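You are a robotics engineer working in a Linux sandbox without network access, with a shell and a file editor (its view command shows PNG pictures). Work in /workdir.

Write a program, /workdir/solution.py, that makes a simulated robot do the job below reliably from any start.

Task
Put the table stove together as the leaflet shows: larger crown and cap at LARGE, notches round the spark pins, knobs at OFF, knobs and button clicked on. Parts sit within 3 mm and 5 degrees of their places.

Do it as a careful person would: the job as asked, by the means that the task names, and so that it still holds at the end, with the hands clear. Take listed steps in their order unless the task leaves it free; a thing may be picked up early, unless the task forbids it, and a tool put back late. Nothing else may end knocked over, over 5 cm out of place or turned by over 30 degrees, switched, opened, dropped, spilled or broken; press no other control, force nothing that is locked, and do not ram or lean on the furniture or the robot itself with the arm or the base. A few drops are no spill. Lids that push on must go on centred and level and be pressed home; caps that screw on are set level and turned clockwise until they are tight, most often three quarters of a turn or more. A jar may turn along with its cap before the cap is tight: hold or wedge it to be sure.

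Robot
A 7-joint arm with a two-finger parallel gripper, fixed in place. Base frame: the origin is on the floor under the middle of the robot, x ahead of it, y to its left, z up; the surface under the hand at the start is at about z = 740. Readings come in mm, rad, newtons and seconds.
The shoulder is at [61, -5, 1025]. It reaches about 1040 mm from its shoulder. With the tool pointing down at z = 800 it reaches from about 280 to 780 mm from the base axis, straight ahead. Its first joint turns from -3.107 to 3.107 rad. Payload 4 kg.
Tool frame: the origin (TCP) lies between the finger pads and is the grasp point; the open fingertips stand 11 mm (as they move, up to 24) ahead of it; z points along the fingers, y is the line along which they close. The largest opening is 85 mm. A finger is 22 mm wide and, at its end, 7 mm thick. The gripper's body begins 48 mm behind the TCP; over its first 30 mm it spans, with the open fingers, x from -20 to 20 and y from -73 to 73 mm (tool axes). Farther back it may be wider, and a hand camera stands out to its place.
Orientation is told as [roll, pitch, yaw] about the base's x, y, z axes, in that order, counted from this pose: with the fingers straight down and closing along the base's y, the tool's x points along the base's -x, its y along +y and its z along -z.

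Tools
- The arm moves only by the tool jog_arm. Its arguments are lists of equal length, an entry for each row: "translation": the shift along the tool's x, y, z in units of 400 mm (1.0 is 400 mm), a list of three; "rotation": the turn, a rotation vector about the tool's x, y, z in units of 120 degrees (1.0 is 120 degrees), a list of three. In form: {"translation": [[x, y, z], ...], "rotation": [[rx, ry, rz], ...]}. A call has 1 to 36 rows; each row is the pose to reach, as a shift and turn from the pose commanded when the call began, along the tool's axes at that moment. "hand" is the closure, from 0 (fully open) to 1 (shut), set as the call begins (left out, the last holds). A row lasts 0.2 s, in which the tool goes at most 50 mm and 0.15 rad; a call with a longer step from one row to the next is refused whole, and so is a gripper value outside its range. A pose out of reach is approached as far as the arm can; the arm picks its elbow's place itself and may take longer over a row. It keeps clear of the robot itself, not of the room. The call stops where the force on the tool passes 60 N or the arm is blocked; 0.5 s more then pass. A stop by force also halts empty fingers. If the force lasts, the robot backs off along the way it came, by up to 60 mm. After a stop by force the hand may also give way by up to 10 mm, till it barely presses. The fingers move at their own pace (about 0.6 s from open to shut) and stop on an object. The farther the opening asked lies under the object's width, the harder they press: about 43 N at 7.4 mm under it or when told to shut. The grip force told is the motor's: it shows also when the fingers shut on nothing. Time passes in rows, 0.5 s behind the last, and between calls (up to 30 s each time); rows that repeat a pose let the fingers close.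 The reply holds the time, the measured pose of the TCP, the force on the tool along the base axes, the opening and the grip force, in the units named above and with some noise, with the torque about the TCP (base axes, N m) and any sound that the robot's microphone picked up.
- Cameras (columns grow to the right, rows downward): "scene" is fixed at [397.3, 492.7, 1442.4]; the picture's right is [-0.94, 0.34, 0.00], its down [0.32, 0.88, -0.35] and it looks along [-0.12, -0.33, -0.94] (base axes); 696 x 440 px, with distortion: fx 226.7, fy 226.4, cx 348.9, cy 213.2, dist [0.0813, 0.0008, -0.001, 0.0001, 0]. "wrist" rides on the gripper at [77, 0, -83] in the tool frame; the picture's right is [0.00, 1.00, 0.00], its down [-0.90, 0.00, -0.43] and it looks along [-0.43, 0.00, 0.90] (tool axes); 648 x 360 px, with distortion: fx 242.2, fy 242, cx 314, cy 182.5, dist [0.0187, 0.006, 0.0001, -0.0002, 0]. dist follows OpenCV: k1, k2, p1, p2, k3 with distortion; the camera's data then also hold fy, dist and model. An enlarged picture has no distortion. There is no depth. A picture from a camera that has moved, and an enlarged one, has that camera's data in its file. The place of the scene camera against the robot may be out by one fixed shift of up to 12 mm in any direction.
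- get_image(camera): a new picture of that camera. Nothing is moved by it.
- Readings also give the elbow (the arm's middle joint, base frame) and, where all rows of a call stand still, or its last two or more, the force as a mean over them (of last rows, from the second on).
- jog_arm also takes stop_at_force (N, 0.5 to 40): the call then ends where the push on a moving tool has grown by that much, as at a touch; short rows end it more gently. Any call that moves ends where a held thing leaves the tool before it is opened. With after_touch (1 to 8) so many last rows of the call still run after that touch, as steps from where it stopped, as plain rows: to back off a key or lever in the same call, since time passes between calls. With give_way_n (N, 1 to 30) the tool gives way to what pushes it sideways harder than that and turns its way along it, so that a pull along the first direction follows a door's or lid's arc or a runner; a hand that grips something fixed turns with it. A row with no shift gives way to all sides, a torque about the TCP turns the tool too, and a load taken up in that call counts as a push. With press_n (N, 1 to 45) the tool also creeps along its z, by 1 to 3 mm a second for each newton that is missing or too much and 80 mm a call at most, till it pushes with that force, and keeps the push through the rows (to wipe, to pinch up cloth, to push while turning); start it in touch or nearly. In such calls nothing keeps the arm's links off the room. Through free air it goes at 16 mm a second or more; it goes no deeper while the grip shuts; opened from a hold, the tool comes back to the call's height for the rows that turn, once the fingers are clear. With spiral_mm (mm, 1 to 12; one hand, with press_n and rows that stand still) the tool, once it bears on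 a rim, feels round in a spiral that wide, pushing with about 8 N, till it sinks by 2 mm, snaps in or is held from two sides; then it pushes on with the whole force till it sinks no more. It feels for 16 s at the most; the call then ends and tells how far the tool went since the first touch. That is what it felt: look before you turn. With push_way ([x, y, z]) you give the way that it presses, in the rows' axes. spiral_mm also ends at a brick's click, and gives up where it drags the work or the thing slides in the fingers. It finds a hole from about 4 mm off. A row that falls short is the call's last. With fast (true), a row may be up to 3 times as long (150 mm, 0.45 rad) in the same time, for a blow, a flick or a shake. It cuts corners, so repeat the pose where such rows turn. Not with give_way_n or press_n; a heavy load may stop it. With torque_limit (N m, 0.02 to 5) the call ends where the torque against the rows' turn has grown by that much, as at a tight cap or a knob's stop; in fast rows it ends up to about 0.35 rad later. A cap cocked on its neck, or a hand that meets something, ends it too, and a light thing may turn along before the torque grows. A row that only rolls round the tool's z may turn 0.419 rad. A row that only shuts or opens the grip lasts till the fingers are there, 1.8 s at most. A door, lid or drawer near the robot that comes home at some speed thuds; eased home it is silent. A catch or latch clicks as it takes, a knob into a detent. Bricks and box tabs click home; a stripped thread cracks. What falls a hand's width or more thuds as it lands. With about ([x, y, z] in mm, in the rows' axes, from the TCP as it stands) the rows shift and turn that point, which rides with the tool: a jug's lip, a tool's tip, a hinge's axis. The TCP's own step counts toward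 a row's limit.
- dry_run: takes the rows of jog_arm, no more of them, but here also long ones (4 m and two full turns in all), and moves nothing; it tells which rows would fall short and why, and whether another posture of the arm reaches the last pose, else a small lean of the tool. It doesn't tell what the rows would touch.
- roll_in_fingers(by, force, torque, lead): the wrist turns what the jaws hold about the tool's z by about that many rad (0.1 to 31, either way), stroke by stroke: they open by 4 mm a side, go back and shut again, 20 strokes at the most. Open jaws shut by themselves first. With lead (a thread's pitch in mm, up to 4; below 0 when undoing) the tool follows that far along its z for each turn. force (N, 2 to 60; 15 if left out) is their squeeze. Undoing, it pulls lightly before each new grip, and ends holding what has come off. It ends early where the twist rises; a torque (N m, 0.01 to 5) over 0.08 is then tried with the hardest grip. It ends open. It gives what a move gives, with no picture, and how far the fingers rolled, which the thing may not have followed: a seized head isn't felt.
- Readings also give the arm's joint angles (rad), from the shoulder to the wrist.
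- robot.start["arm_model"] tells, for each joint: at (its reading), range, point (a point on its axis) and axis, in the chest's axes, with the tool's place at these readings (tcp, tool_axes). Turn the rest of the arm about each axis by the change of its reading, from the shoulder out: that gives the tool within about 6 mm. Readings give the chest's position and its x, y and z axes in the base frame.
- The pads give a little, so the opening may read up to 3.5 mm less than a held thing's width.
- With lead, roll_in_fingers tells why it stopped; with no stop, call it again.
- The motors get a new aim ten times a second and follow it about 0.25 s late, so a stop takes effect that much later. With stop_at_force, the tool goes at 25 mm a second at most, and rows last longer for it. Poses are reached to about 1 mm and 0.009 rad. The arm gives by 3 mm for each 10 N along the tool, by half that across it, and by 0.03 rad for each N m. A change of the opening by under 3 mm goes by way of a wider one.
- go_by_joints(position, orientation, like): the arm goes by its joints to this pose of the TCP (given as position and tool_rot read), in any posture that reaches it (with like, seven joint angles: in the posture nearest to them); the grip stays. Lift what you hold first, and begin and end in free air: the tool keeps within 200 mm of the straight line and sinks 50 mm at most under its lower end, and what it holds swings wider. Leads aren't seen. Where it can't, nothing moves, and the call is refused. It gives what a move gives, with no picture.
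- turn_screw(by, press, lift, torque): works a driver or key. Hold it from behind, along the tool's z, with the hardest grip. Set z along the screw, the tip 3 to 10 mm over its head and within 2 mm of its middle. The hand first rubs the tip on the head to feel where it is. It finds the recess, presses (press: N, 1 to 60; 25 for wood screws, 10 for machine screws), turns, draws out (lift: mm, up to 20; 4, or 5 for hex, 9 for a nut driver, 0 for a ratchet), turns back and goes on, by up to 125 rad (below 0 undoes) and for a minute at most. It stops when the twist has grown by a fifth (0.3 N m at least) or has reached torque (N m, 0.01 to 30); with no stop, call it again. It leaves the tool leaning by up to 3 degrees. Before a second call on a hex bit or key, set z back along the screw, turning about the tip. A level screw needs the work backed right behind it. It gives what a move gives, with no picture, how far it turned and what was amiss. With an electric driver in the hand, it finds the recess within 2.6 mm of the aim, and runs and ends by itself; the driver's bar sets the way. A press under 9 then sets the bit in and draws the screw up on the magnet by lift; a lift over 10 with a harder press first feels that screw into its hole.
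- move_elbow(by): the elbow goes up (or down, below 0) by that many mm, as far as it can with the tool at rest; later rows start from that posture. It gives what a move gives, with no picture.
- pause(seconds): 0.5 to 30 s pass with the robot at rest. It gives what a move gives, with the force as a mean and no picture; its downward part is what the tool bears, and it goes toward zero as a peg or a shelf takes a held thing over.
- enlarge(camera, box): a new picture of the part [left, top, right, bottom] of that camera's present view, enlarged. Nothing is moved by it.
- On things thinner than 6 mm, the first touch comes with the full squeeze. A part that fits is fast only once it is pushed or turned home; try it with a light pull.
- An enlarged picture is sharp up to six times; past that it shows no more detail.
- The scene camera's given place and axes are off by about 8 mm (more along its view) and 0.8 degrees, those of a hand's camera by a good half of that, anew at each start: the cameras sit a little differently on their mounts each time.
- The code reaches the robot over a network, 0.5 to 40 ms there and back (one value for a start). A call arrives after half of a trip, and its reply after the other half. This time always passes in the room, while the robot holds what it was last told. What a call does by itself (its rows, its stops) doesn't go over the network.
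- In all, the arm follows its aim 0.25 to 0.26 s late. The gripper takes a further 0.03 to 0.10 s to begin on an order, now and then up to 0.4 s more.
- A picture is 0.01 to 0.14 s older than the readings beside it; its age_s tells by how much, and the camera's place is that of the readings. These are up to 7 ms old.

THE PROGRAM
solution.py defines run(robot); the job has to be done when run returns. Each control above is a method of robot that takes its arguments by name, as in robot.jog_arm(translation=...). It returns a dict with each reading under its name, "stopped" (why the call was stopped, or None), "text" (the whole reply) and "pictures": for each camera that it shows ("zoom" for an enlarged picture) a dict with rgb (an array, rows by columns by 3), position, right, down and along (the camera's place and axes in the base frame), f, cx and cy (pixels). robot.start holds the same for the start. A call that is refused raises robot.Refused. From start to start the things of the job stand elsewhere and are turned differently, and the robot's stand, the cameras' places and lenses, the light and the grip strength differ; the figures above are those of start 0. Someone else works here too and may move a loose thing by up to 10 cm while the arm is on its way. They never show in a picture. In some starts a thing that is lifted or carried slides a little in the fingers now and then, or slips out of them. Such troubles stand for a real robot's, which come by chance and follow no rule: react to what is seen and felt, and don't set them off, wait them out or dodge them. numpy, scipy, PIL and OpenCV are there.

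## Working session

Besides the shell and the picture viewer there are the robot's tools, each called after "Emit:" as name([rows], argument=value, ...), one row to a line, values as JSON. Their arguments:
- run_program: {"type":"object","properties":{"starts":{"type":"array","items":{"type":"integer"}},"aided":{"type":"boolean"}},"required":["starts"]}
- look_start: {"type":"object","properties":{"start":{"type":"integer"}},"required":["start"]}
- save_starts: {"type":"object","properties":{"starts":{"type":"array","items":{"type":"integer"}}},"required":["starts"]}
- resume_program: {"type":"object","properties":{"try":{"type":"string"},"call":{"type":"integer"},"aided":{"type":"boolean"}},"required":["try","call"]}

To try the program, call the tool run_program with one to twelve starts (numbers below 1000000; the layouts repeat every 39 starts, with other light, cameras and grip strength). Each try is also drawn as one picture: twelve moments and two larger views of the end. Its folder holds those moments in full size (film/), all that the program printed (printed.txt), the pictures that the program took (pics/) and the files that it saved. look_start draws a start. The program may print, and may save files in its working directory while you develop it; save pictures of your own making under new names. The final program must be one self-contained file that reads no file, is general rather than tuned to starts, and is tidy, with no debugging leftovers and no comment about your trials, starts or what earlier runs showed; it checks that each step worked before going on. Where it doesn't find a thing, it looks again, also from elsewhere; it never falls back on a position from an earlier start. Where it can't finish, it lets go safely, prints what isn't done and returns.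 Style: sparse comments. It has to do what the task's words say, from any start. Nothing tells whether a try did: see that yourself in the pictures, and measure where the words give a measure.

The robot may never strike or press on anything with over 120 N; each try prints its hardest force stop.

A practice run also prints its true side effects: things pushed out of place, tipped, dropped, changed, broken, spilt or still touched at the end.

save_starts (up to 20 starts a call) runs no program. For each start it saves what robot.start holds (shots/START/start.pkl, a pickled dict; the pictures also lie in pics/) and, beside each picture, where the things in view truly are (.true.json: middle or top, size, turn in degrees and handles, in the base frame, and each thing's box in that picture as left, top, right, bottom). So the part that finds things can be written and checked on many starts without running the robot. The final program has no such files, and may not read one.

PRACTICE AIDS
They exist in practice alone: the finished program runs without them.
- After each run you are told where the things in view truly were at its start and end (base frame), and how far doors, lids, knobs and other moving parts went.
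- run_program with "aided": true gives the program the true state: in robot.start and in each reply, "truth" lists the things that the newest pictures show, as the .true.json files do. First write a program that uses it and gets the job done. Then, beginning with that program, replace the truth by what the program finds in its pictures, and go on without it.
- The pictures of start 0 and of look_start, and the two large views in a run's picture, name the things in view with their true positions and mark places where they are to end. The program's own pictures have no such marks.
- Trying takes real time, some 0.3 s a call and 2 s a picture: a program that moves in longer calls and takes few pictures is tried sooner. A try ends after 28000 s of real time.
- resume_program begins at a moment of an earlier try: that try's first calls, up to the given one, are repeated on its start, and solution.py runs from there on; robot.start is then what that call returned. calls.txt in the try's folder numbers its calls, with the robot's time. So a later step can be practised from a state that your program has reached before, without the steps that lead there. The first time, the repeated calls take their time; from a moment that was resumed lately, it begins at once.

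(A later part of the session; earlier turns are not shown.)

```bash
cd /workdir; ls; ls runs | tail -20; wc -l src/*.py; cat runs/038_start149/log.txt | tail -150
```

```text
ba1.py
base.py
build.sh
data.py
dev.py
dr.py
e1.py
ed.py
kin.py
lg.sh
lint.py
mont.py
old
pics
rp.py
runs
shots
sl.py
solution.py
src
start0
t1.py
t10.py
t11.py
t12.py
t13.py
t14.py
t15.py
t16.py
t17.py
t18.py
t19.py
t2.py
t20.py
t21.py
t22.py
t23.py
t24.py
t25.py
t26.py
t27.py
t28.py
t29.py
t3.py
t30.py
t31.py
t32.py
t33.py
t34.py
t35.py
t36.py
t37.py
t38.py
t39.py
t4.py
t40.py
t41.py
t42.py
t43.py
t44.py
t45.py
t46.py
t47.py
t48.py
t49.py
t5.py
t50.py
t51.py
t52.py
t53.py
t54.py
t55.py
t56.py
t57.py
t58.py
t6.py
t7.py
t8.py
t9.py
tab2.py
v
vis0.py
035_start140
035_start141
036_start142
036_start143
036_start144
036_start145
036_start146
036_start147
036_start148
036_start149
036_start150
036_start151
036_start152
036_start153
037_start149
037_start151
038_start144
038_start149
038_start150
038_start151
   320 src/a_arm.py
   330 src/b_view.py
    74 src/c_stove.py
   376 src/d_parts.py
   249 src/e_world.py
   200 src/f_job.py
   359 src/g_fit.py
    21 src/x_cock.py
    53 src/x_collect.py
    67 src/x_dev.py
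    17 src/x_drag.py
    37 src/x_drop.py
    20 src/x_exp.py
    16 src/x_log.py
    52 src/x_topple.py
  2191 total
  1040 jog {'translation': 10, 'stop_at_force': 4} [ 658.7 -424.6  787.6] [-0.68  1.22 -0.55  0.74  0.81  1.18 -1.37] [-1.5  0.6 -0.8] 68.5 0.3 
  1041 jog {'translation': 4, 'hand': 0.4882352941176471} [ 658.7 -424.8  788.6] [-0.68  1.22 -0.55  0.74  0.81  1.18 -1.37] [ 1.  -0.3  0.3] 43.6 0.0 
1042 pick<make_way large crown score 0.22 sight 0.56 swell 0.0 [ 0.7  0.1  0.7  0.3 -0.1 -0.2] [ 658.9 -417.   770.5] lean 84.8 TRUE d=[  78.8 -446.9  -41.6] yaw 104 tilt 0
  1043 jog {'translation': 4, 'hand': 0.1941176470588235} [ 658.7 -424.8  788.6] [-0.68  1.22 -0.55  0.74  0.81  1.18 -1.37] [ 0.2 -0.2 -0.1] 68.7 0.0 
>>> Trying again: the large crown is not between the fingers.
  1044 jog {'translation': 2} [ 659.4 -425.5  808.5] [-0.69  1.2  -0.58  0.72  0.84  1.23 -1.36] [ 0.3 -0.5 -0.9] 68.7 0.0 
  1045 jog {'translation': 27} [ 608.4 -389.8  955.1] [-0.93  0.98 -0.94  0.87  0.8   1.39 -0.36] [ 0.2 -0.2  0.4] 68.7 0.0 
1047 recognise<examine pan support score 0.98 sight 0.99 swell 0.0 [-0.  0. -0.  0.  0. -0.] [ 638.2 -361.2  742.4] lean 1.4 TRUE d=[ 0.2 -0.8 -0.6] yaw -0 tilt 1
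>>> search large cap level
  1049 jog {'translation': 3} [ 609.2 -381.1  905.4] [-0.95  1.02 -0.94  0.99  0.83  1.28 -0.41] [-0.1 -0.3  0.4] 68.7 0.0 
  1051 jog {'translation': 6} [ 603.8 -409.6  908. ] [-0.96  1.11 -1.01  0.79  0.84  1.43  0.21] [-0.2  1.1  0. ] 68.7 0.0 
  1053 jog {'translation': 16} [ 667.6 -361.   907.9] [-0.6   1.18 -0.68  0.41  0.74  1.61 -1.35] [0.5 0.7 0.4] 68.7 0.0 
1054 stray3 large crown score 0.61 sight 1.00 swell 0.0 [-0.   0.   0.   0.  -0.  -0.2] [ 671.4 -416.3  774.8] lean 85.3 TRUE d=[  91.7 -446.3  -37.4] yaw 140 tilt 0
  1055 jog {'translation': 11} [ 585.3 -328.4  968.2] [-0.99  0.88 -1.02  1.13  0.8   1.33 -0.46] [ 0.2 -0.1 -0.1] 68.7 0.0 
1056 recognise<examine pan support score 0.98 sight 1.00 swell 0.1 [-0. -0.  0. -0. -0.  0.] [ 638.4 -361.1  742.4] lean 1.4 TRUE d=[ 0.4 -0.7 -0.5] yaw -0 tilt 1
>>> Trying again: the large crown cannot be gripped where it lies.
  1057 jog {'translation': 2} [ 585.6 -327.9  988.5] [-0.98  0.86 -1.02  1.09  0.78  1.37 -0.44] [0.  0.2 0.6] 68.7 0.0 
  1058 jog {'translation': 3} [ 532.1 -295.4  959.1] [-1.12  0.78 -1.08  1.41  0.78  1.21 -0.56] [ 0.5  0.3 -0.4] 68.7 0.1 
>>> search large cap level
  1060 jog {'translation': 5} [ 619.8 -381.5  909. ] [-0.93  1.04 -0.96  0.94  0.86  1.31 -0.41] [-0.6 -0.2 -0.5] 68.7 0.1 
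  1062 jog {'translation': 6} [ 615.7 -411.3  912.6] [-0.93  1.13 -1.03  0.71  0.86  1.47  0.24] [-0.2 -0.5 -0.1] 68.7 0.0 
  1064 jog {'translation': 16} [ 679.5 -350.2  906.6] [-0.55  1.17 -0.67  0.45  0.81  1.58 -1.41] [-0.1 -0.1  0.1] 68.7 0.0 
1065 stray3 large crown score 0.63 sight 1.00 swell 0.0 [ 0.1 -0.1 -0.  -0.  -0.  -1.4] [ 670.8 -415.9  774.4] lean 85.6 TRUE d=[  91.1 -445.8  -37.8] yaw 125 tilt 0
  1066 jog {'translation': 11} [ 586.9 -328.2  967.6] [-0.99  0.89 -1.04  1.12  0.82  1.34 -0.47] [-0.9 -0.2 -0.4] 68.7 0.1 
1067 recognise<examine pan support score 0.98 sight 1.00 swell 0.1 [-0.  0. -0. -0.  0.  0.] [ 638.3 -361.1  742. ] lean 1.4 TRUE d=[ 0.4 -0.7 -1. ] yaw -0 tilt 1
>>> Trying again: the large crown cannot be gripped where it lies.
  1068 jog {'translation': 2} [ 586.4 -328.3  987.5] [-0.98  0.87 -1.05  1.08  0.8   1.38 -0.45] [0.  0.2 0. ] 68.7 0.0 
  1069 jog {'translation': 3} [ 532.7 -295.5  958.8] [-1.12  0.79 -1.09  1.41  0.79  1.22 -0.57] [ 0.2  0.  -0.5] 68.7 0.1 
>>> search large cap level
  1071 jog {'translation': 5} [ 620.5 -381.6  909.4] [-0.93  1.04 -0.97  0.94  0.87  1.32 -0.41] [-1.  -0.2  0.6] 68.7 0.0 
  1073 jog {'translation': 6} [ 615.8 -410.5  911.1] [-0.93  1.15 -1.06  0.7   0.89  1.49  0.23] [ 0.1 -0.4 -0.6] 68.7 0.1 
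  1075 jog {'translation': 16} [ 679.  -350.1  906.7] [-0.56  1.17 -0.72  0.45  0.84  1.59 -1.42] [ 0.   0.  -0.3] 68.7 0.1 
1076 stray3 large crown score 0.66 sight 1.00 swell 0.0 [ 0.  -0.   0.   0.  -0.  -0.3] [ 670.9 -415.9  774.3] lean 85.5 TRUE d=[  91.2 -445.9  -37.9] yaw 119 tilt 0
  1077 jog {'translation': 11} [ 586.2 -328.6  967.5] [-1.    0.9  -1.07  1.13  0.84  1.34 -0.49] [-0.2  0.1 -0.4] 68.7 0.0 
1078 recognise<examine pan support score 0.98 sight 1.00 swell 0.1 [ 0. -0.  0.  0.  0.  0.] [ 638.3 -361.3  742. ] lean 1.4 TRUE d=[ 0.3 -0.9 -1. ] yaw -0 tilt 1
>>> Trying again: the large crown cannot be gripped where it lies.
  1079 jog {'translation': 2} [ 586.7 -327.8  987.2] [-0.99  0.88 -1.07  1.09  0.82  1.39 -0.47] [ 0.2 -0.6  0.2] 68.7 0.0 
  1080 jog {'translation': 3} [ 534.1 -294.5  958.4] [-1.13  0.81 -1.13  1.41  0.82  1.24 -0.59] [ 0.4 -0.4 -0.8] 68.7 0.1 
>>> search large cap level
  1083 jog {'translation': 5} [ 619.8 -381.4  907.1] [-0.94  1.06 -1.01  0.94  0.9   1.33 -0.42] [ 0.  -0.6  0.4] 68.7 0.1 
  1085 jog {'translation': 6} [ 615.7 -410.7  911.3] [-0.94  1.15 -1.07  0.71  0.9   1.48  0.23] [-0.6  0.1 -1.1] 68.7 0.1 
  1087 jog {'translation': 16} [ 679.5 -350.5  906.9] [-0.56  1.17 -0.72  0.46  0.85  1.58 -1.43] [-0.5  0.2 -0.6] 68.7 0.1 
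1088 stray3 large crown score 0.64 sight 1.00 swell 0.0 [-0.1  0.   0.  -0.   0.   1.4] [ 671.  -416.   774.6] lean 85.5 TRUE d=[  91.3 -446.   -37.6] yaw 124 tilt 0
  1089 jog {'translation': 4, 'hand': 0.2529411764705882} [ 679.5 -350.6  907. ] [-0.56  1.17 -0.72  0.46  0.85  1.58 -1.43] [0.1 0.1 0.4] 63.6 0.1 
  1090 jog {'translation': 11} [ 679.3 -419.2  840.8] [-0.28  1.46 -0.32  0.39  1.35  1.57 -1.31] [-0.5  0.4  0.7] 63.6 0.1 
1091 measure<approach large crown score 0.55 sight 1.00 swell 0.0 [-0.3  0.5  0.1 -0.   0.  -0.2] [ 671.5 -416.1  774.9] lean 85.5 TRUE d=[  91.8 -446.1  -37.3] yaw 122 tilt 0
  1092 jog {'translation': 2} [ 680.2 -418.4  836.1] [-0.28  1.48 -0.31  0.37  1.35  1.57 -1.31] [ 0.2  0.4 -0.5] 63.6 0.0 
  1093 jog {'translation': 9, 'stop_at_force': 4} [ 679.4 -419.1  791.4] [-0.27  1.55 -0.29  0.32  1.34  1.54 -1.33] [-0.3 -0.3  0.1] 63.6 0.1 
  1094 jog {'translation': 4, 'hand': 0.4882352941176471} [ 679.4 -419.1  791.5] [-0.27  1.55 -0.29  0.32  1.34  1.54 -1.33] [ 0.5  0.4 -0.3] 43.6 0.1 
1095 pick<make_way large crown score 0.08 sight 0.67 swell 0.0 [ 0.3  0.7 -0.7 -0.3 -0.1 -0. ] [ 671.1 -415.5  774.8] lean 85.6 TRUE d=[  91.5 -445.4  -37.5] yaw 120 tilt 0
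  1096 jog {'translation': 4, 'hand': 0.2529411764705882} [ 679.3 -419.1  791.6] [-0.27  1.55 -0.29  0.32  1.34  1.54 -1.33] [-0.2  1.2  0.2] 63.9 0.0 
>>> Trying again: the large crown is not between the fingers.
  1097 jog {'translation': 2} [ 679.1 -419.5  810.8] [-0.27  1.51 -0.29  0.36  1.34  1.55 -1.33] [ 0.5  0.2 -0.2] 63.9 0.2 
  1098 jog {'translation': 14} [ 628.2 -385.5  956.7] [-0.88  1.02 -0.96  0.78  0.83  1.44 -0.33] [-0.2 -0.1  0.1] 63.9 0.1 
>>> search large cap level
  1101 jog {'translation': 3} [ 619.9 -381.2  909.4] [-0.93  1.03 -0.94  0.94  0.83  1.31 -0.39] [-0.2  0.   0. ] 63.9 0.1 
  1103 jog {'translation': 6} [ 616.7 -410.4  912.2] [-0.93  1.13 -1.03  0.71  0.87  1.47  0.24] [-0.1  0.3  0.6] 63.9 0.1 
  1105 jog {'translation': 16} [ 680.  -351.   906.9] [-0.55  1.17 -0.67  0.43  0.81  1.59 -1.41] [-0.1  0.7  0.4] 63.9 0.1 
1106 stray3 large crown score 0.66 sight 1.00 swell 0.0 [-0.2  0.  -0.   0.   0.  -0.2] [ 671.3 -416.   776. ] lean 85.4 TRUE d=[  91.6 -445.9  -36.2] yaw 116 tilt 0
  1107 jog {'translation': 11} [ 585.9 -328.7  967. ] [-1.    0.89 -1.04  1.13  0.81  1.33 -0.48] [-0.4  0.   0.4] 63.9 0.1 
1108 recognise<examine pan support score 0.98 sight 1.00 swell 0.1 [ 0. -0. -0. -0. -0.  0.] [ 637.9 -361.5  742. ] lean 1.4 TRUE d=[-0.1 -1.1 -1. ] yaw -0 tilt 1
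>>> Trying again: the large crown cannot be gripped where it lies.
  1109 jog {'translation': 2} [ 585.5 -328.   987.1] [-0.99  0.87 -1.04  1.09  0.79  1.37 -0.46] [ 0.9  0.2 -0.5] 63.9 0.1 
  1110 jog {'translation': 3} [ 532.3 -295.1  959.1] [-1.12  0.79 -1.09  1.41  0.79  1.22 -0.57] [-0.2 -0.2 -0.1] 63.9 0.1 
>>> search large cap level
  1113 jog {'translation': 5} [ 620.7 -381.6  910.1] [-0.93  1.04 -0.97  0.94  0.87  1.32 -0.41] [ 0.4 -0.2  0.5] 63.9 0.0 
  1115 jog {'translation': 6} [ 616.7 -410.4  912.8] [-0.92  1.14 -1.04  0.69  0.87  1.49  0.24] [-0.1 -0.1  0.1] 63.9 0.0 
  1117 jog {'translation': 16} [ 679.7 -350.6  908.3] [-0.55  1.17 -0.68  0.44  0.82  1.59 -1.41] [ 0.8  0.6 -0.4] 63.9 0.0 
1118 stray3 large crown score 0.65 sight 1.00 swell 0.0 [-0.   0.  -0.   0.  -0.  -0.1] [ 671.2 -415.8  776. ] lean 85.5 TRUE d=[  91.5 -445.8  -36.2] yaw 114 tilt 0
  1119 jog {'translation': 11} [ 584.8 -329.2  967.6] [-1.01  0.9  -1.08  1.13  0.85  1.35 -0.49] [-0.6 -0.1  0.3] 63.9 0.1 
1120 recognise<examine pan support score 0.99 sight 1.00 swell 0.1 [-0. -0.  0.  0.  0. -0.] [ 637.5 -361.4  741.9] lean 1.4 TRUE d=[-0.4 -1.  -1.1] yaw -0 tilt 1
>>> Trying again: the large crown cannot be gripped where it lies.
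  1121 jog {'translation': 2} [ 585.1 -328.8  987. ] [-1.    0.88 -1.08  1.09  0.83  1.39 -0.47] [-0.4 -0.6 -0.2] 63.9 0.0 
  1122 jog {'translation': 3} [ 532.  -296.1  959.8] [-1.13  0.8  -1.12  1.41  0.82  1.23 -0.59] [-0.9  1.  -0.3] 63.9 0.0 
>>> search large cap level
  1124 jog {'translation': 5} [ 620.5 -380.8  909. ] [-0.94  1.06 -1.    0.93  0.9   1.33 -0.42] [1.2 0.  0.9] 63.9 0.1 
  1126 jog {'translation': 6} [ 616.6 -409.9  912.4] [-0.93  1.14 -1.07  0.71  0.9   1.48  0.23] [ 0.1  0.3 -0.1] 63.9 0.1 
  1128 jog {'translation': 16} [ 679.5 -350.3  908.1] [-0.56  1.17 -0.72  0.46  0.85  1.58 -1.43] [-0.5  0.3 -0.2] 63.9 0.1 
1129 stray3 large crown score 0.65 sight 1.00 swell 0.0 [-0.1  0.  -0.   0.   0.   1.2] [ 670.8 -416.   776.2] lean 85.4 TRUE d=[  91.1 -446.   -36. ] yaw 121 tilt 0
  1130 jog {'translation': 11} [ 585.2 -329.2  967.5] [-1.01  0.9  -1.08  1.13  0.85  1.35 -0.49] [ 0.7 -0.2 -0.4] 63.9 0.1 
1131 recognise<examine pan support score 0.98 sight 1.00 swell 0.1 [ 0.  0.  0.  0. -0. -0.] [ 637.9 -361.5  742.2] lean 1.4 TRUE d=[-0.  -1.  -0.8] yaw -0 tilt 1
>>> Trying again: the large crown cannot be gripped where it lies.
  1132 jog {'translation': 2} [ 585.2 -329.   987.6] [-1.    0.89 -1.11  1.09  0.85  1.4  -0.48] [ 0.8 -0.3 -0.4] 63.9 0.1 
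  1133 jog {'translation': 3} [ 532.6 -296.7  959.2] [-1.14  0.82 -1.15  1.41  0.84  1.24 -0.6 ] [-0.1  0.9 -0.7] 63.9 0.0 
>>> search large cap level
  1135 jog {'translation': 5} [ 620.4 -381.3  909.4] [-0.94  1.07 -1.03  0.93  0.93  1.35 -0.43] [-0.4  1.1 -0.2] 63.9 0.2 
  1137 jog {'translation': 6} [ 615.6 -410.9  912.7] [-0.94  1.15 -1.1   0.7   0.92  1.5   0.23] [-0.3  0.2  0.2] 63.9 0.0 
  1139 jog {'translation': 16} [ 678.8 -350.5  908.6] [-0.56  1.18 -0.74  0.45  0.87  1.6  -1.42] [-0.1 -0.6 -1.1] 63.9 0.1 
1140 stray3 large crown score 0.64 sight 1.00 swell 0.0 [ 0.  0.  0. -0. -0.  0.] [ 671.2 -415.9  776.1] lean 85.5 TRUE d=[  91.5 -445.9  -36.1] yaw 122 tilt 0
  1141 jog {'translation': 11} [ 585.3 -328.   968.4] [-1.01  0.91 -1.11  1.13  0.88  1.37 -0.51] [0.  0.4 0.6] 63.9 0.1 
1142 recognise<examine pan support score 0.98 sight 1.00 swell 0.1 [ 0. -0. -0. -0. -0.  0.] [ 637.8 -361.4  742.2] lean 1.4 TRUE d=[-0.2 -0.9 -0.7] yaw -0 tilt 1
>>> Trying again: the large crown cannot be gripped where it lies.
  1143 jog {'translation': 2} [ 584.9 -328.3  988.4] [-1.01  0.9  -1.14  1.09  0.88  1.42 -0.5 ] [ 0.1 -0.3 -0.1] 63.9 0.1 
  1144 jog {'translation': 3} [ 532.1 -294.8  960.9] [-1.14  0.82 -1.16  1.41  0.85  1.25 -0.61] [ 0.2 -1.6 -0.5] 63.9 0.0 
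>>> search large cap level
  1146 jog {'translation': 5} [ 620.7 -380.9  908.5] [-0.94  1.07 -1.04  0.94  0.93  1.35 -0.43] [0.9 0.  0. ] 63.9 0.0 
  1148 jog {'translation': 6} [ 616.6 -410.6  913. ] [-0.93  1.16 -1.12  0.7   0.94  1.51  0.22] [-0.7 -0.4  0.5] 63.9 0.0 
  1150 jog {'translation': 16} [ 679.7 -351.2  907.8] [-0.56  1.19 -0.78  0.43  0.91  1.61 -1.42] [0.2 0.6 0.8] 63.9 0.0 
1151 stray3 large crown score 0.66 sight 1.00 swell 0.0 [ 0.  -0.  -0.   0.   0.  -0.2] [ 671.1 -416.2  776. ] lean 85.4 TRUE d=[  91.4 -446.2  -36.2] yaw 118 tilt 0
  1152 jog {'translation': 11} [ 585.2 -328.6  968. ] [-1.02  0.93 -1.16  1.13  0.91  1.38 -0.52] [-1.1 -0.7 -1.4] 63.9 0.1 
1153 recognise<examine pan support score 0.99 sight 1.00 swell 0.1 [-0.  0. -0.  0. -0.  0.] [ 637.8 -361.4  741.9] lean 1.4 TRUE d=[-0.2 -0.9 -1. ] yaw -0 tilt 1
>>> Trying again: the large crown cannot be gripped where it lies.
  1154 jog {'translation': 2} [ 585.2 -328.7  987.7] [-1.01  0.91 -1.16  1.09  0.89  1.42 -0.5 ] [-1.3 -0.1  0.4] 63.9 0.1 
  1155 jog {'translation': 3} [ 532.9 -296.   959. ] [-1.15  0.84 -1.2   1.41  0.89  1.27 -0.63] [-0.5 -0.5 -0.3] 63.9 0.0 
>>> search large cap level
  1157 jog {'translation': 5} [ 619.7 -381.5  909.2] [-0.96  1.08 -1.08  0.94  0.96  1.36 -0.45] [-1.   0.2 -0.3] 63.9 0.1 
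  1159 jog {'translation': 6} [ 616.2 -410.5  913.1] [-0.94  1.17 -1.17  0.7   0.99  1.52  0.21] [-1.  -0.4  0.6] 63.9 0.1 
  1161 jog {'translation': 16} [ 679.8 -350.9  908.2] [-0.57  1.2  -0.84  0.42  0.96  1.63 -1.43] [-0.1 -0.9 -0.1] 63.9 0.1 
1162 stray3 large crown score 0.65 sight 1.00 swell 0.0 [ 0.1 -0.   0.   0.  -0.   1.5] [ 670.5 -416.1  775.8] lean 85.6 TRUE d=[  90.8 -446.   -36.5] yaw 126 tilt 0
  1163 jog {'translation': 4, 'hand': 0.2529411764705882} [ 679.7 -350.9  908.3] [-0.57  1.2  -0.84  0.42  0.96  1.63 -1.43] [0.4 0.  0.3] 63.9 0.0 
  1164 jog {'translation': 11} [ 678.8 -419.5  842.4] [-0.29  1.46 -0.35  0.4   1.39  1.58 -1.33] [ 0.1 -0.2 -0.1] 63.9 0.0 
1165 measure<approach large crown score 0.55 sight 1.00 swell 0.0 [-0.1  0.   0.1 -0.   0.  -0.1] [ 670.5 -416.1  775.9] lean 85.6 TRUE d=[  90.8 -446.1  -36.3] yaw 125 tilt 0
  1166 jog {'translation': 2} [ 678.  -419.1  838. ] [-0.29  1.46 -0.35  0.41  1.39  1.57 -1.34] [-0.2 -0.9 -0.1] 63.9 0.0 
  1167 jog {'translation': 10, 'stop_at_force': 4} [ 679.  -418.7  792.5] [-0.29  1.55 -0.4   0.35  1.44  1.56 -1.36] [ 0.2 -0.4  0.5] 63.9 0.0 
  1168 jog {'translation': 4, 'hand': 0.4882352941176471} [ 678.5 -419.2  792.3] [-0.29  1.55 -0.4   0.35  1.44  1.56 -1.36] [ 0.2  0.3 -0.1] 43.7 0.1 
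1169 pick<make_way large crown score 0.12 sight 0.66 swell 0.0 [ 0.3  0.  -1.1 -0.2  0.1 -0.1] [ 669.6 -415.2  775.9] lean 85.8 TRUE d=[  89.9 -445.1  -36.3] yaw 124 tilt 0
  1170 jog {'translation': 4, 'hand': 0.2529411764705882} [ 678.6 -419.2  792.4] [-0.29  1.55 -0.4   0.35  1.44  1.56 -1.36] [0.1 0.  0.5] 63.3 0.0 
>>> Trying again: the large crown is not between the fingers.
  1171 jog {'translation': 2} [ 679.  -418.7  813.2] [-0.29  1.51 -0.39  0.38  1.43  1.57 -1.35] [0.  0.1 0.1] 63.3 0.0 
  1172 jog {'translation': 14} [ 627.7 -383.9  955.6] [-0.9   1.04 -1.04  0.8   0.9   1.45 -0.36] [ 0.3 -0.4  1. ] 63.3 0.0 
>>> search large cap level
  1174 jog {'translation': 3} [ 619.5 -381.7  910.3] [-0.94  1.06 -1.01  0.94  0.9   1.33 -0.42] [ 0.  -0.1  0.5] 63.3 0.0 
  1176 jog {'translation': 6} [ 615.9 -411.   912.8] [-0.94  1.15 -1.1   0.7   0.93  1.5   0.22] [ 0.5 -0.2  0.6] 63.3 0.0 
  1178 jog {'translation': 16} [ 679.3 -350.3  907.7] [-0.56  1.18 -0.77  0.45  0.89  1.6  -1.43] [-0.2  0.2 -0.4] 63.3 0.2 
1179 stray3 large crown score 0.64 sight 1.00 swell 0.0 [-0.6  0.1  0.  -0.   0.  -0. ] [ 671.1 -415.9  778.5] lean 85.6 TRUE d=[  91.3 -445.9  -33.7] yaw 124 tilt 0
  1180 jog {'translation': 4, 'hand': 0.1941176470588235} [ 679.2 -350.2  907.6] [-0.56  1.18 -0.77  0.45  0.89  1.6  -1.43] [0.7 0.5 0.3] 68.8 0.1 
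  1181 jog {'translation': 9} [ 676.6 -421.   848.3] [-0.38  1.32 -0.43  0.57  1.3   1.48 -1.46] [-2.1  0.2  0.3] 68.8 0.0 
1182 measure<approach large crown score 0.48 sight 1.00 swell 0.0 [ 1.9 -1.  -0.2 -0.1 -1.5 -0.2] [ 670.2 -415.9  776.6] lean 84.1 TRUE d=[  90.4 -445.8  -35.4] yaw 116 tilt 0
  1183 jog {'translation': 2} [ 676.2 -420.1  841.1] [-0.37  1.33 -0.41  0.58  1.31  1.48 -1.48] [ 0.1 -0.4  0.3] 68.8 0.0 
  1184 jog {'translation': 10, 'stop_at_force': 4} [ 675.8 -420.7  795.6] [-0.36  1.4  -0.39  0.59  1.31  1.43 -1.54] [ 0.5 -1.3  0.1] 68.8 0.0 
  1185 jog {'translation': 4, 'hand': 0.4882352941176471} [ 676.4 -422.   801.5] [-0.36  1.39 -0.39  0.58  1.31  1.44 -1.54] [-0.1 -0.1  6.5] 44.2 2.1 
1186 pick<make_way large crown score 0.44 sight 0.67 swell 0.0 [-0.9 -0.1 -0.8 -0.1  0.2  0.7] [ 669.5 -414.9  778.1] lean 84.4 TRUE d=[  89.8 -444.9  -33.9] yaw 122 tilt 0
  1187 jog {'translation': 4, 'hand': 0.1941176470588235} [ 676.3 -422.   801.7] [-0.36  1.39 -0.38  0.58  1.31  1.44 -1.53] [-0.7  0.   0.1] 68.7 0.2 
>>> Trying again: the large crown is not between the fingers.
  1188 jog {'translation': 2} [ 676.  -421.2  815.6] [-0.36  1.36 -0.39  0.6   1.3   1.44 -1.53] [-1.1  0.2 -0.3] 68.7 0.1 
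  1189 jog {'translation': 13} [ 625.8 -386.   955.2] [-0.89  1.02 -0.98  0.8   0.84  1.43 -0.35] [-0.1 -0.8  0.1] 68.7 0.0 
>>> search large cap level
  1191 jog {'translation': 3} [ 619.  -381.7  910.5] [-0.93  1.03 -0.95  0.94  0.85  1.31 -0.4 ] [0.4 0.6 1. ] 68.7 0.1 
  1193 jog {'translation': 6} [ 615.4 -410.5  913.4] [-0.93  1.14 -1.05  0.71  0.88  1.48  0.23] [ 0.4  0.6 -0.1] 68.7 0.1 
  1195 jog {'translation': 16} [ 678.7 -350.7  908.9] [-0.56  1.17 -0.7   0.44  0.83  1.59 -1.42] [ 0.1 -1.  -0.2] 68.7 0.1 
1196 stray3 large crown score 0.59 sight 1.00 swell 0.0 [-0.7  0.3 -0.  -0.  -0.  -1. ] [ 680.2 -435.6  801.7] lean 89.3 TRUE d=[ 100.2 -445.6  -11.1] yaw 179 tilt 0
  1197 jog {'translation': 4, 'hand': 0.1941176470588235} [ 678.5 -350.7  908.9] [-0.56  1.17 -0.7   0.44  0.83  1.59 -1.42] [0.  0.6 0.6] 68.7 0.0 
  1198 jog {'translation': 10} [ 681.6 -410.5  856.5] [-0.29  1.28 -0.25  0.82  1.4   1.4  -1.74] [-0.4 -0.3  0.5] 68.7 0.0 
1199 measure<approach large crown score 0.48 sight 1.00 swell 0.0 [-1.8  1.  -0.2 -0.  -0.1 -0. ] [ 680.  -435.8  799.7] lean 89.4 TRUE d=[ 100.  -445.8  -13.2] yaw 179 tilt 0
  1200 jog {'translation': 2} [ 682.  -410.1  850.5] [-0.29  1.29 -0.25  0.81  1.4   1.39 -1.74] [0.  0.5 0.1] 68.7 0.1 
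  1201 jog {'translation': 9, 'stop_at_force': 4} [ 681.6 -410.2  806.5] [-0.29  1.37 -0.26  0.79  1.43  1.38 -1.79] [ 0.2  0.  -0.7] 68.7 0.0 
  1202 jog {'translation': 4, 'hand': 0.4882352941176471} [ 681.5 -410.2  806.5] [-0.29  1.37 -0.26  0.79  1.43  1.38 -1.79] [0.3 0.1 0.1] 43.6 0.1 
1203 pick<make_way large crown score 0.04 sight 0.57 swell 0.0 [-0.1  0.7  0.1  0.1 -0.1 -0. ] [ 679.7 -435.9  799.8] lean 89.4 TRUE d=[  99.7 -445.9  -13.1] yaw 179 tilt 0
  1204 jog {'translation': 4, 'hand': 0.1941176470588235} [ 681.5 -410.2  806.5] [-0.29  1.37 -0.26  0.79  1.43  1.38 -1.79] [0.5 0.3 0.8] 69.0 0.0 
>>> Trying again: the large crown is not between the fingers.
```

```bash
cd /workdir; cat src/g_fit.py
```

```text
# ---------------------------------------------------------------- handling

HOVER = 34.0
SQUEEZE = 13.0          # an opening this far under a part's width gives the hardest grip
ATTEMPTS = 16


class Load:
    """A part in the fingers: its pose in the tool frame, and that pose as the camera saw it."""

    def __init__(self, move, in_tool):
        self.move, self.kind, self.shape, self.width = move, move.part.kind, move.part.shape, move.hold.width
        self.axes = np.linalg.inv(move.hold.tool @ in_tool) @ move.hold.axes
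        self.goal = move.target @ np.linalg.inv(move.source) @ move.part.pose
        self.in_tool, self.seen, self.swell = in_tool, in_tool, None

    @property
    def tool(self):
        return np.linalg.inv(self.in_tool)

    def corners(self):
        return carry(self.in_tool, self.shape.corners)

    def fit(self, view, guess, slack, search):
        fit = Fit(self.shape, view.tool @ guess, [view], slack, search, self.swell, self.axes)
        fit.in_tool = np.linalg.inv(view.tool) @ fit.pose
        return fit

    def refit(self, view, lifted=True):
        """The part's pose after it may have slid down, turned or swung between the pads."""
        sway, swing, spin = self.kind.sway, self.kind.swing, 0.05 * bool(self.kind.period)
        fits = [self.fit(view, self.seen, [3, 0.3, 3, sway, angle, spin], 4) for angle in (0, swing)]
        fits.append(self.fit(view, self.seen, [1, 0.3, 1, 0.01, 0, spin / 2], 1.5))
        if lifted and max(fit.score for fit in fits) < 0.5:
            fits += [self.fit(view, np.linalg.inv(view.tool) @ raised(view.tool @ self.seen, -drop),
                              [4, 0.3, 4, sway, 2 * swing, spin], 7) for drop in (0, 5, 10)]
        return plainest([fit for fit in fits if fit.sight >= 0.6 * fits[2].sight])


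class Fitter:
    """Takes the parts one by one and seats them."""

    def __init__(self, robot):
        self.arm = Arm(robot)
        self.scout = Scout(self.arm)
        self.eye = self.scout.eye
        self.load = None
        self.shaken = set()     # filled seats near which something has gone wrong

    @property
    def world(self):
        return self.scout.world

    def rise(self, height):
        self.arm.line(within_reach(raised(self.arm.aim, height)), pace=15)

    def holding(self):
        return self.load is not None and self.arm.opening > self.load.width - 3

    def check_grip(self):
        if not self.holding():
            raise Trouble(f'the {self.load.kind.name} slipped out of the fingers')

    def clicked(self):
        return [sound for sound in self.arm.sounds if sound in ('snap', 'pop')][-1:] == ['snap']

    def view_load(self, load):
        return self.eye.picture(carry(self.arm.pose, load.corners()), 6)

    def measure(self, part):
        """Measures the part from one more place. Where it seems to rest level, it is taken to."""
        kind, view = part.kind, self.eye.picture(part.corners())
        spin = 0.05 * bool(kind.period)
        free = Fit(part.shape, part.pose, [*part.views, view], [2, 2, 4, 0.05, 0.05, spin], 2.5)
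        fits = [free if part.toppled else Fit(kind.shape, free.pose, [view], [1, 1, 0, 0, 0, spin], 1.5)]
        for rest in {self.world.floor(part.place) + perch for perch in (0, kind.perch)}:
            if abs(free.pose[2, 3] - rest) < 3 and lean(free.pose) < 2.5 / kind.radius:
                level = shift(*free.pose[:2, 3], rest) @ turn(z=heading(free.pose))
                fits.insert(0, Fit(kind.shape, level, [view], [2, 2, 0.2, 0, 0, spin], 2))
        fit = plainest(fits, 0.15)
        if fit.score < kind.plain:
            raise Trouble(f'the {kind.name} has moved')
        part.pose = fit.pose

    def approach(self, move):
        """Goes over the part and returns the move, planned anew if the part lies otherwise than it seemed."""
        part = move.part
        for _ in range(3):
            seemed = part.pose
            self.arm.grip(move.opening)
            self.scout.travel(raised(move.source, 50))
            self.measure(part)
            if extent(difference(seemed, part.pose)) < 4.5:
                move.source = part.pose @ np.linalg.inv(seemed) @ move.source
                return move
            move = self.world.plan(part, move.goals)
            if move is None:
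                break
        raise Trouble(f'the {part.kind.name} does not lie as it seemed')

    def pick(self, move):
        move = self.approach(move)
        arm, part, kind = self.arm, move.part, move.part.kind
        arm.line(raised(move.source, 45), rest=1)
        arm.line(move.source, pace=5, stop_at_force=4)
        if arm.pose[2, 3] > move.source[2, 3] + 2.5:
            self.world.snags.append(move.source)
            raise Trouble(f'something is in the way at the {kind.name}')
        arm.grip(move.hold.width - SQUEEZE)
        load = Load(move, np.linalg.inv(arm.pose) @ part.pose)
        view = self.view_load(load)
        fit = load.fit(view, load.in_tool, [0.5, 2, 0.3, kind.sway, 0.005, 0.05 * bool(kind.period)], 3)
        if abs(arm.opening - load.width) > 2.5 or fit.score < kind.plain - 0.1:
            arm.grip(move.opening)
            raise Trouble(f'the {kind.name} is not between the fingers')
        load.in_tool, load.seen, load.swell = fit.in_tool, fit.in_tool, fit.swell
        load.seen = load.refit(view, lifted=False).in_tool
        self.load = load
        self.world.forget(part)

    def check_load(self):
        """Measures the load anew. It has slid if it is neither as it looked nor as it was taken."""
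        self.check_grip()
        load = self.load
        fit = load.refit(self.view_load(load))
        change = min((difference(before, fit.in_tool) for before in (load.seen, load.in_tool)), key=extent)
        if fit.score > 0.35 and extent(change) > 1:
            load.in_tool, load.seen = load.in_tool @ step(change), fit.in_tool

    def bring(self, goal):
        """Carries the load over the goal and lowers it till it touches."""
        arm, load = self.arm, self.load
        self.rise(30)
        self.check_grip()
        self.scout.travel(raised(goal @ load.tool, HOVER), load.corners())
        self.check_load()
        tool = goal @ load.tool
        arm.line(raised(tool, HOVER - 4), rest=1)
        arm.line(raised(tool, min(0, load.move.hold.short - 2.5)), pace=3, stop_at_force=6)
        self.check_grip()

    def work_home(self, goal):
        """Presses and rubs the load into its seat; returns whether it got there."""
        arm, load = self.arm, self.load

        def proud():
            return (arm.pose @ load.in_tool)[2, 3] - goal[2, 3]

        if proud() > 1.5:
            self.check_load()
        if 1.5 < proud() < 4:
            arm.press(8)
        if 2.2 < proud() < 12 and not isinstance(load.kind, Cap):     # rubbing a cap would turn its crown
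            arm.press(12, rows=4, spiral_mm=3)
        if load.kind.clicks and proud() < 4:
            for force in (14, 22, 32):
                arm.press(force)
                if self.clicked():
                    break
        arm.ease_off()
        return proud() < 3 and (self.clicked() or not load.kind.clicks)

    def let_go(self):
        self.arm.grip(self.load.move.opening)
        self.load = None
        self.rise(45)

    def touch(self, tool, depth):
        """Lowers the shut fingers to the pose and that much farther; returns whether they met something."""
        self.arm.grip(0)
        self.scout.travel(raised(tool, 25))
        return not self.arm.line(raised(tool, -depth), pace=3, stop_at_force=3)

    def looks_seated(self, seat):
        kind, view = seat.kind, self.eye.picture(seat.corners())
        slack = [1.5, 1.5, *((0, 0, 0) if kind.felt else (3, 0.04, 0.04)), 0.1 * bool(kind.period)]
        fits = (Fit(face, seat.pose, [view], slack, 3) for face in kind.faces())
        return any(fit.score > kind.plain and kind.tone(view, fit.pose) >= 0.8 * kind.contrast
                   and length(fit.change[:2]) < 2.8 and fit.change[2] < 2.5 and abs(fit.change[5]) < 0.06
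                   and lean(kind.turned_as_seen(view, fit.pose)) < TOPPLED for fit in fits)

    def feels_seated(self, seat):
        """Whether the part's top is at the right height, for a kind that has to be felt."""
        if not seat.kind.felt:
            return True
        tool = self.world.plan_touch(seat)
        self.touch(tool, 2)
        self.arm.press(4, rows=4)
        proud = self.arm.pose[2, 3] - tool[2, 3]
        self.rise(30)
        return abs(proud) < 1.5

    def is_seated(self, seat):
        return self.looks_seated(seat) and self.feels_seated(seat)

    def put_down(self, goal):
        self.bring(goal)
        self.world.loose.append(Part(self.load.kind, self.arm.pose @ self.load.in_tool))
        self.let_go()

    def set_aside(self):
        """Puts the load down where there is room, or else where it came from."""
        world, load = self.world, self.load
        spots = world.free_spots(Part(load.kind, self.arm.pose @ load.in_tool))
        cost, tool = world.best_tool([raised(spot, 2) for spot in spots], load, load.move.opening)
        self.put_down((tool if cost < math.inf else load.move.source) @ load.in_tool)

    def make_way(self, part, most):
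        """Moves the part to a free spot if that costs less than most; returns whether it did."""
        move = self.world.plan(part, self.world.free_spots(part))
        if move is None or move.cost >= most:
            return False
        self.pick(move)
        self.put_down(self.load.goal)
        return True

    def drag(self, part):
        """Draws the part along under the shut fingers to where it can be gripped."""
        self.world.forget(part)
        found = self.world.plan_drag(part)
        self.world.loose.append(part)
        if found is None:
            raise Trouble(f'the {part.kind.name} cannot be gripped where it lies')
        tool, way = found
        if not self.touch(tool, 0.7 * part.kind.height):
            raise Trouble(f'the {part.kind.name} has moved')
        self.arm.press(5, rows=15, way=way[:3, 3])
        part.pose = way @ part.pose
        self.rise(30)

    def free(self, part):
        """Moves one of the neighbours that may keep the fingers from the part, or else the part."""
        others = [other for other in self.world.loose if other is not part
                  and part.apart(other.pose) < part.kind.radius + other.kind.radius + 25]
        for other in sorted(others, key=lambda other: part.apart(other.pose) - other.kind.radius):
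            other = self.scout.sight(other)
            if other is None or self.make_way(other, math.inf):
                return
        self.drag(part)

    def reopen(self, crown, cap):
        """Has a crown that may have been turned seen to anew, once the cap is off it."""
        if cap.apart(crown.pose) > 1.5 * cap.kind.radius:
            self.shaken.remove(crown)
            self.world.filled.remove(crown)
            self.world.loose.append(Part(crown.kind, crown.pose))
        elif not self.make_way(cap, math.inf):
            self.free(cap)

    def fill(self, seat):
        """Seats a part, or does what has to be done before it can be."""
        world, kind = self.world, seat.kind
        part = self.scout.locate(seat)
        if world.crown_under(seat) in self.shaken:
            self.reopen(world.crown_under(seat), part)
            return
        home = world.seat_of(part)
        if home and not kind.clicks and self.feels_seated(home):
            world.forget(part)
            world.filled.append(home)
            return
        move = None if part.toppled else world.plan(part, turned([seat.pose], kind.turns()))
        cost = move.cost if move else math.inf
        if cost > 45 and self.make_way(part, cost - 25):
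            return
        if move is None:
            self.free(part)
            return
        self.pick(move)
        goal = self.load.goal
        for _ in range(3):
            self.arm.sounds.clear()
            self.bring(goal)
            if self.work_home(goal):
                break
        else:
            raise Trouble(f'the {kind.name} does not go home')
        self.let_go()
        if not self.is_seated(seat) or kind.clicks and not self.clicked():
            raise Trouble(f'the {kind.name} does not sit right')
        world.filled.append(seat)

    def recover(self, kind):
        """Frees the hand after a trouble, or else looks at what has changed under it."""
        self.shaken.update(seat for seat in self.world.filled if seat.apart(self.arm.pose) < 150)
        if self.holding():
            self.set_aside()
            if not self.world.filled:
                self.scout.get_bearings()       # the bare stove may have been moved
            return
        lost, self.load = self.load, None
        self.rise(20)
        self.scout.search(lost.kind if lost else kind, self.arm.pose[:3, 3])
        if lost and self.world.misses(lost.kind):
            self.scout.search(lost.kind, lost.move.part.place)

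    def fill_next(self):
        """Keeps at it till one more seat is filled."""
        done, troubled = len(self.world.filled), False
        kind = self.world.free_seats()[0].kind
        for _ in range(ATTEMPTS):
            try:
                if troubled:
                    self.recover(kind)
                troubled = False
                self.fill(self.world.free_seats()[0])
            except Trouble as trouble:
                print(f'Trying again: {trouble}.')
                troubled = True
            if len(self.world.filled) > done:
                return
        raise Stuck(f'the {kind.name} could not be seated')

    def assemble(self):
        while self.world.free_seats():
            self.fill_next()

    def inspect(self):
        """Looks once more at the parts that lie on top, and notes the seats that are not right."""
        for seat in list(self.world.filled):
            if not seat.kind.covered:
                self.scout.look_at(seat.place, 200 + seat.kind.radius)
                if not self.is_seated(seat):
                    self.world.filled.remove(seat)

    def step_back(self):
        self.scout.look_at(self.world.stove[:3, 3], 350)

    def work(self):
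        for stage in (self.scout.get_bearings, self.assemble, self.inspect, self.assemble, self.step_back):
            try:
                stage()
            except Trouble as trouble:
                print(f'Trying again: {trouble}.')
                self.rise(50)
                stage()

    def withdraw(self):
        """Puts down what is held and lifts the hand clear."""
        if self.holding():
            try:
                self.set_aside()
            except (Trouble, self.arm.robot.Refused):
                self.arm.line(raised(self.arm.aim, -200), pace=5, stop_at_force=5)
                self.let_go()
        self.rise(100)


def run(robot):
    fitter = Fitter(robot)
    try:
        fitter.work()
        print('The stove is put together.')
    except Exception as reason:     # whatever it was, the hand has to end empty and clear
        fitter.withdraw()
        left = [seat.kind.name for seat in fitter.world.free_seats()] if fitter.world else ['all parts']
        print(f'Stopped: {reason}. Not in place: {", ".join(left) or "nothing"}.')
```

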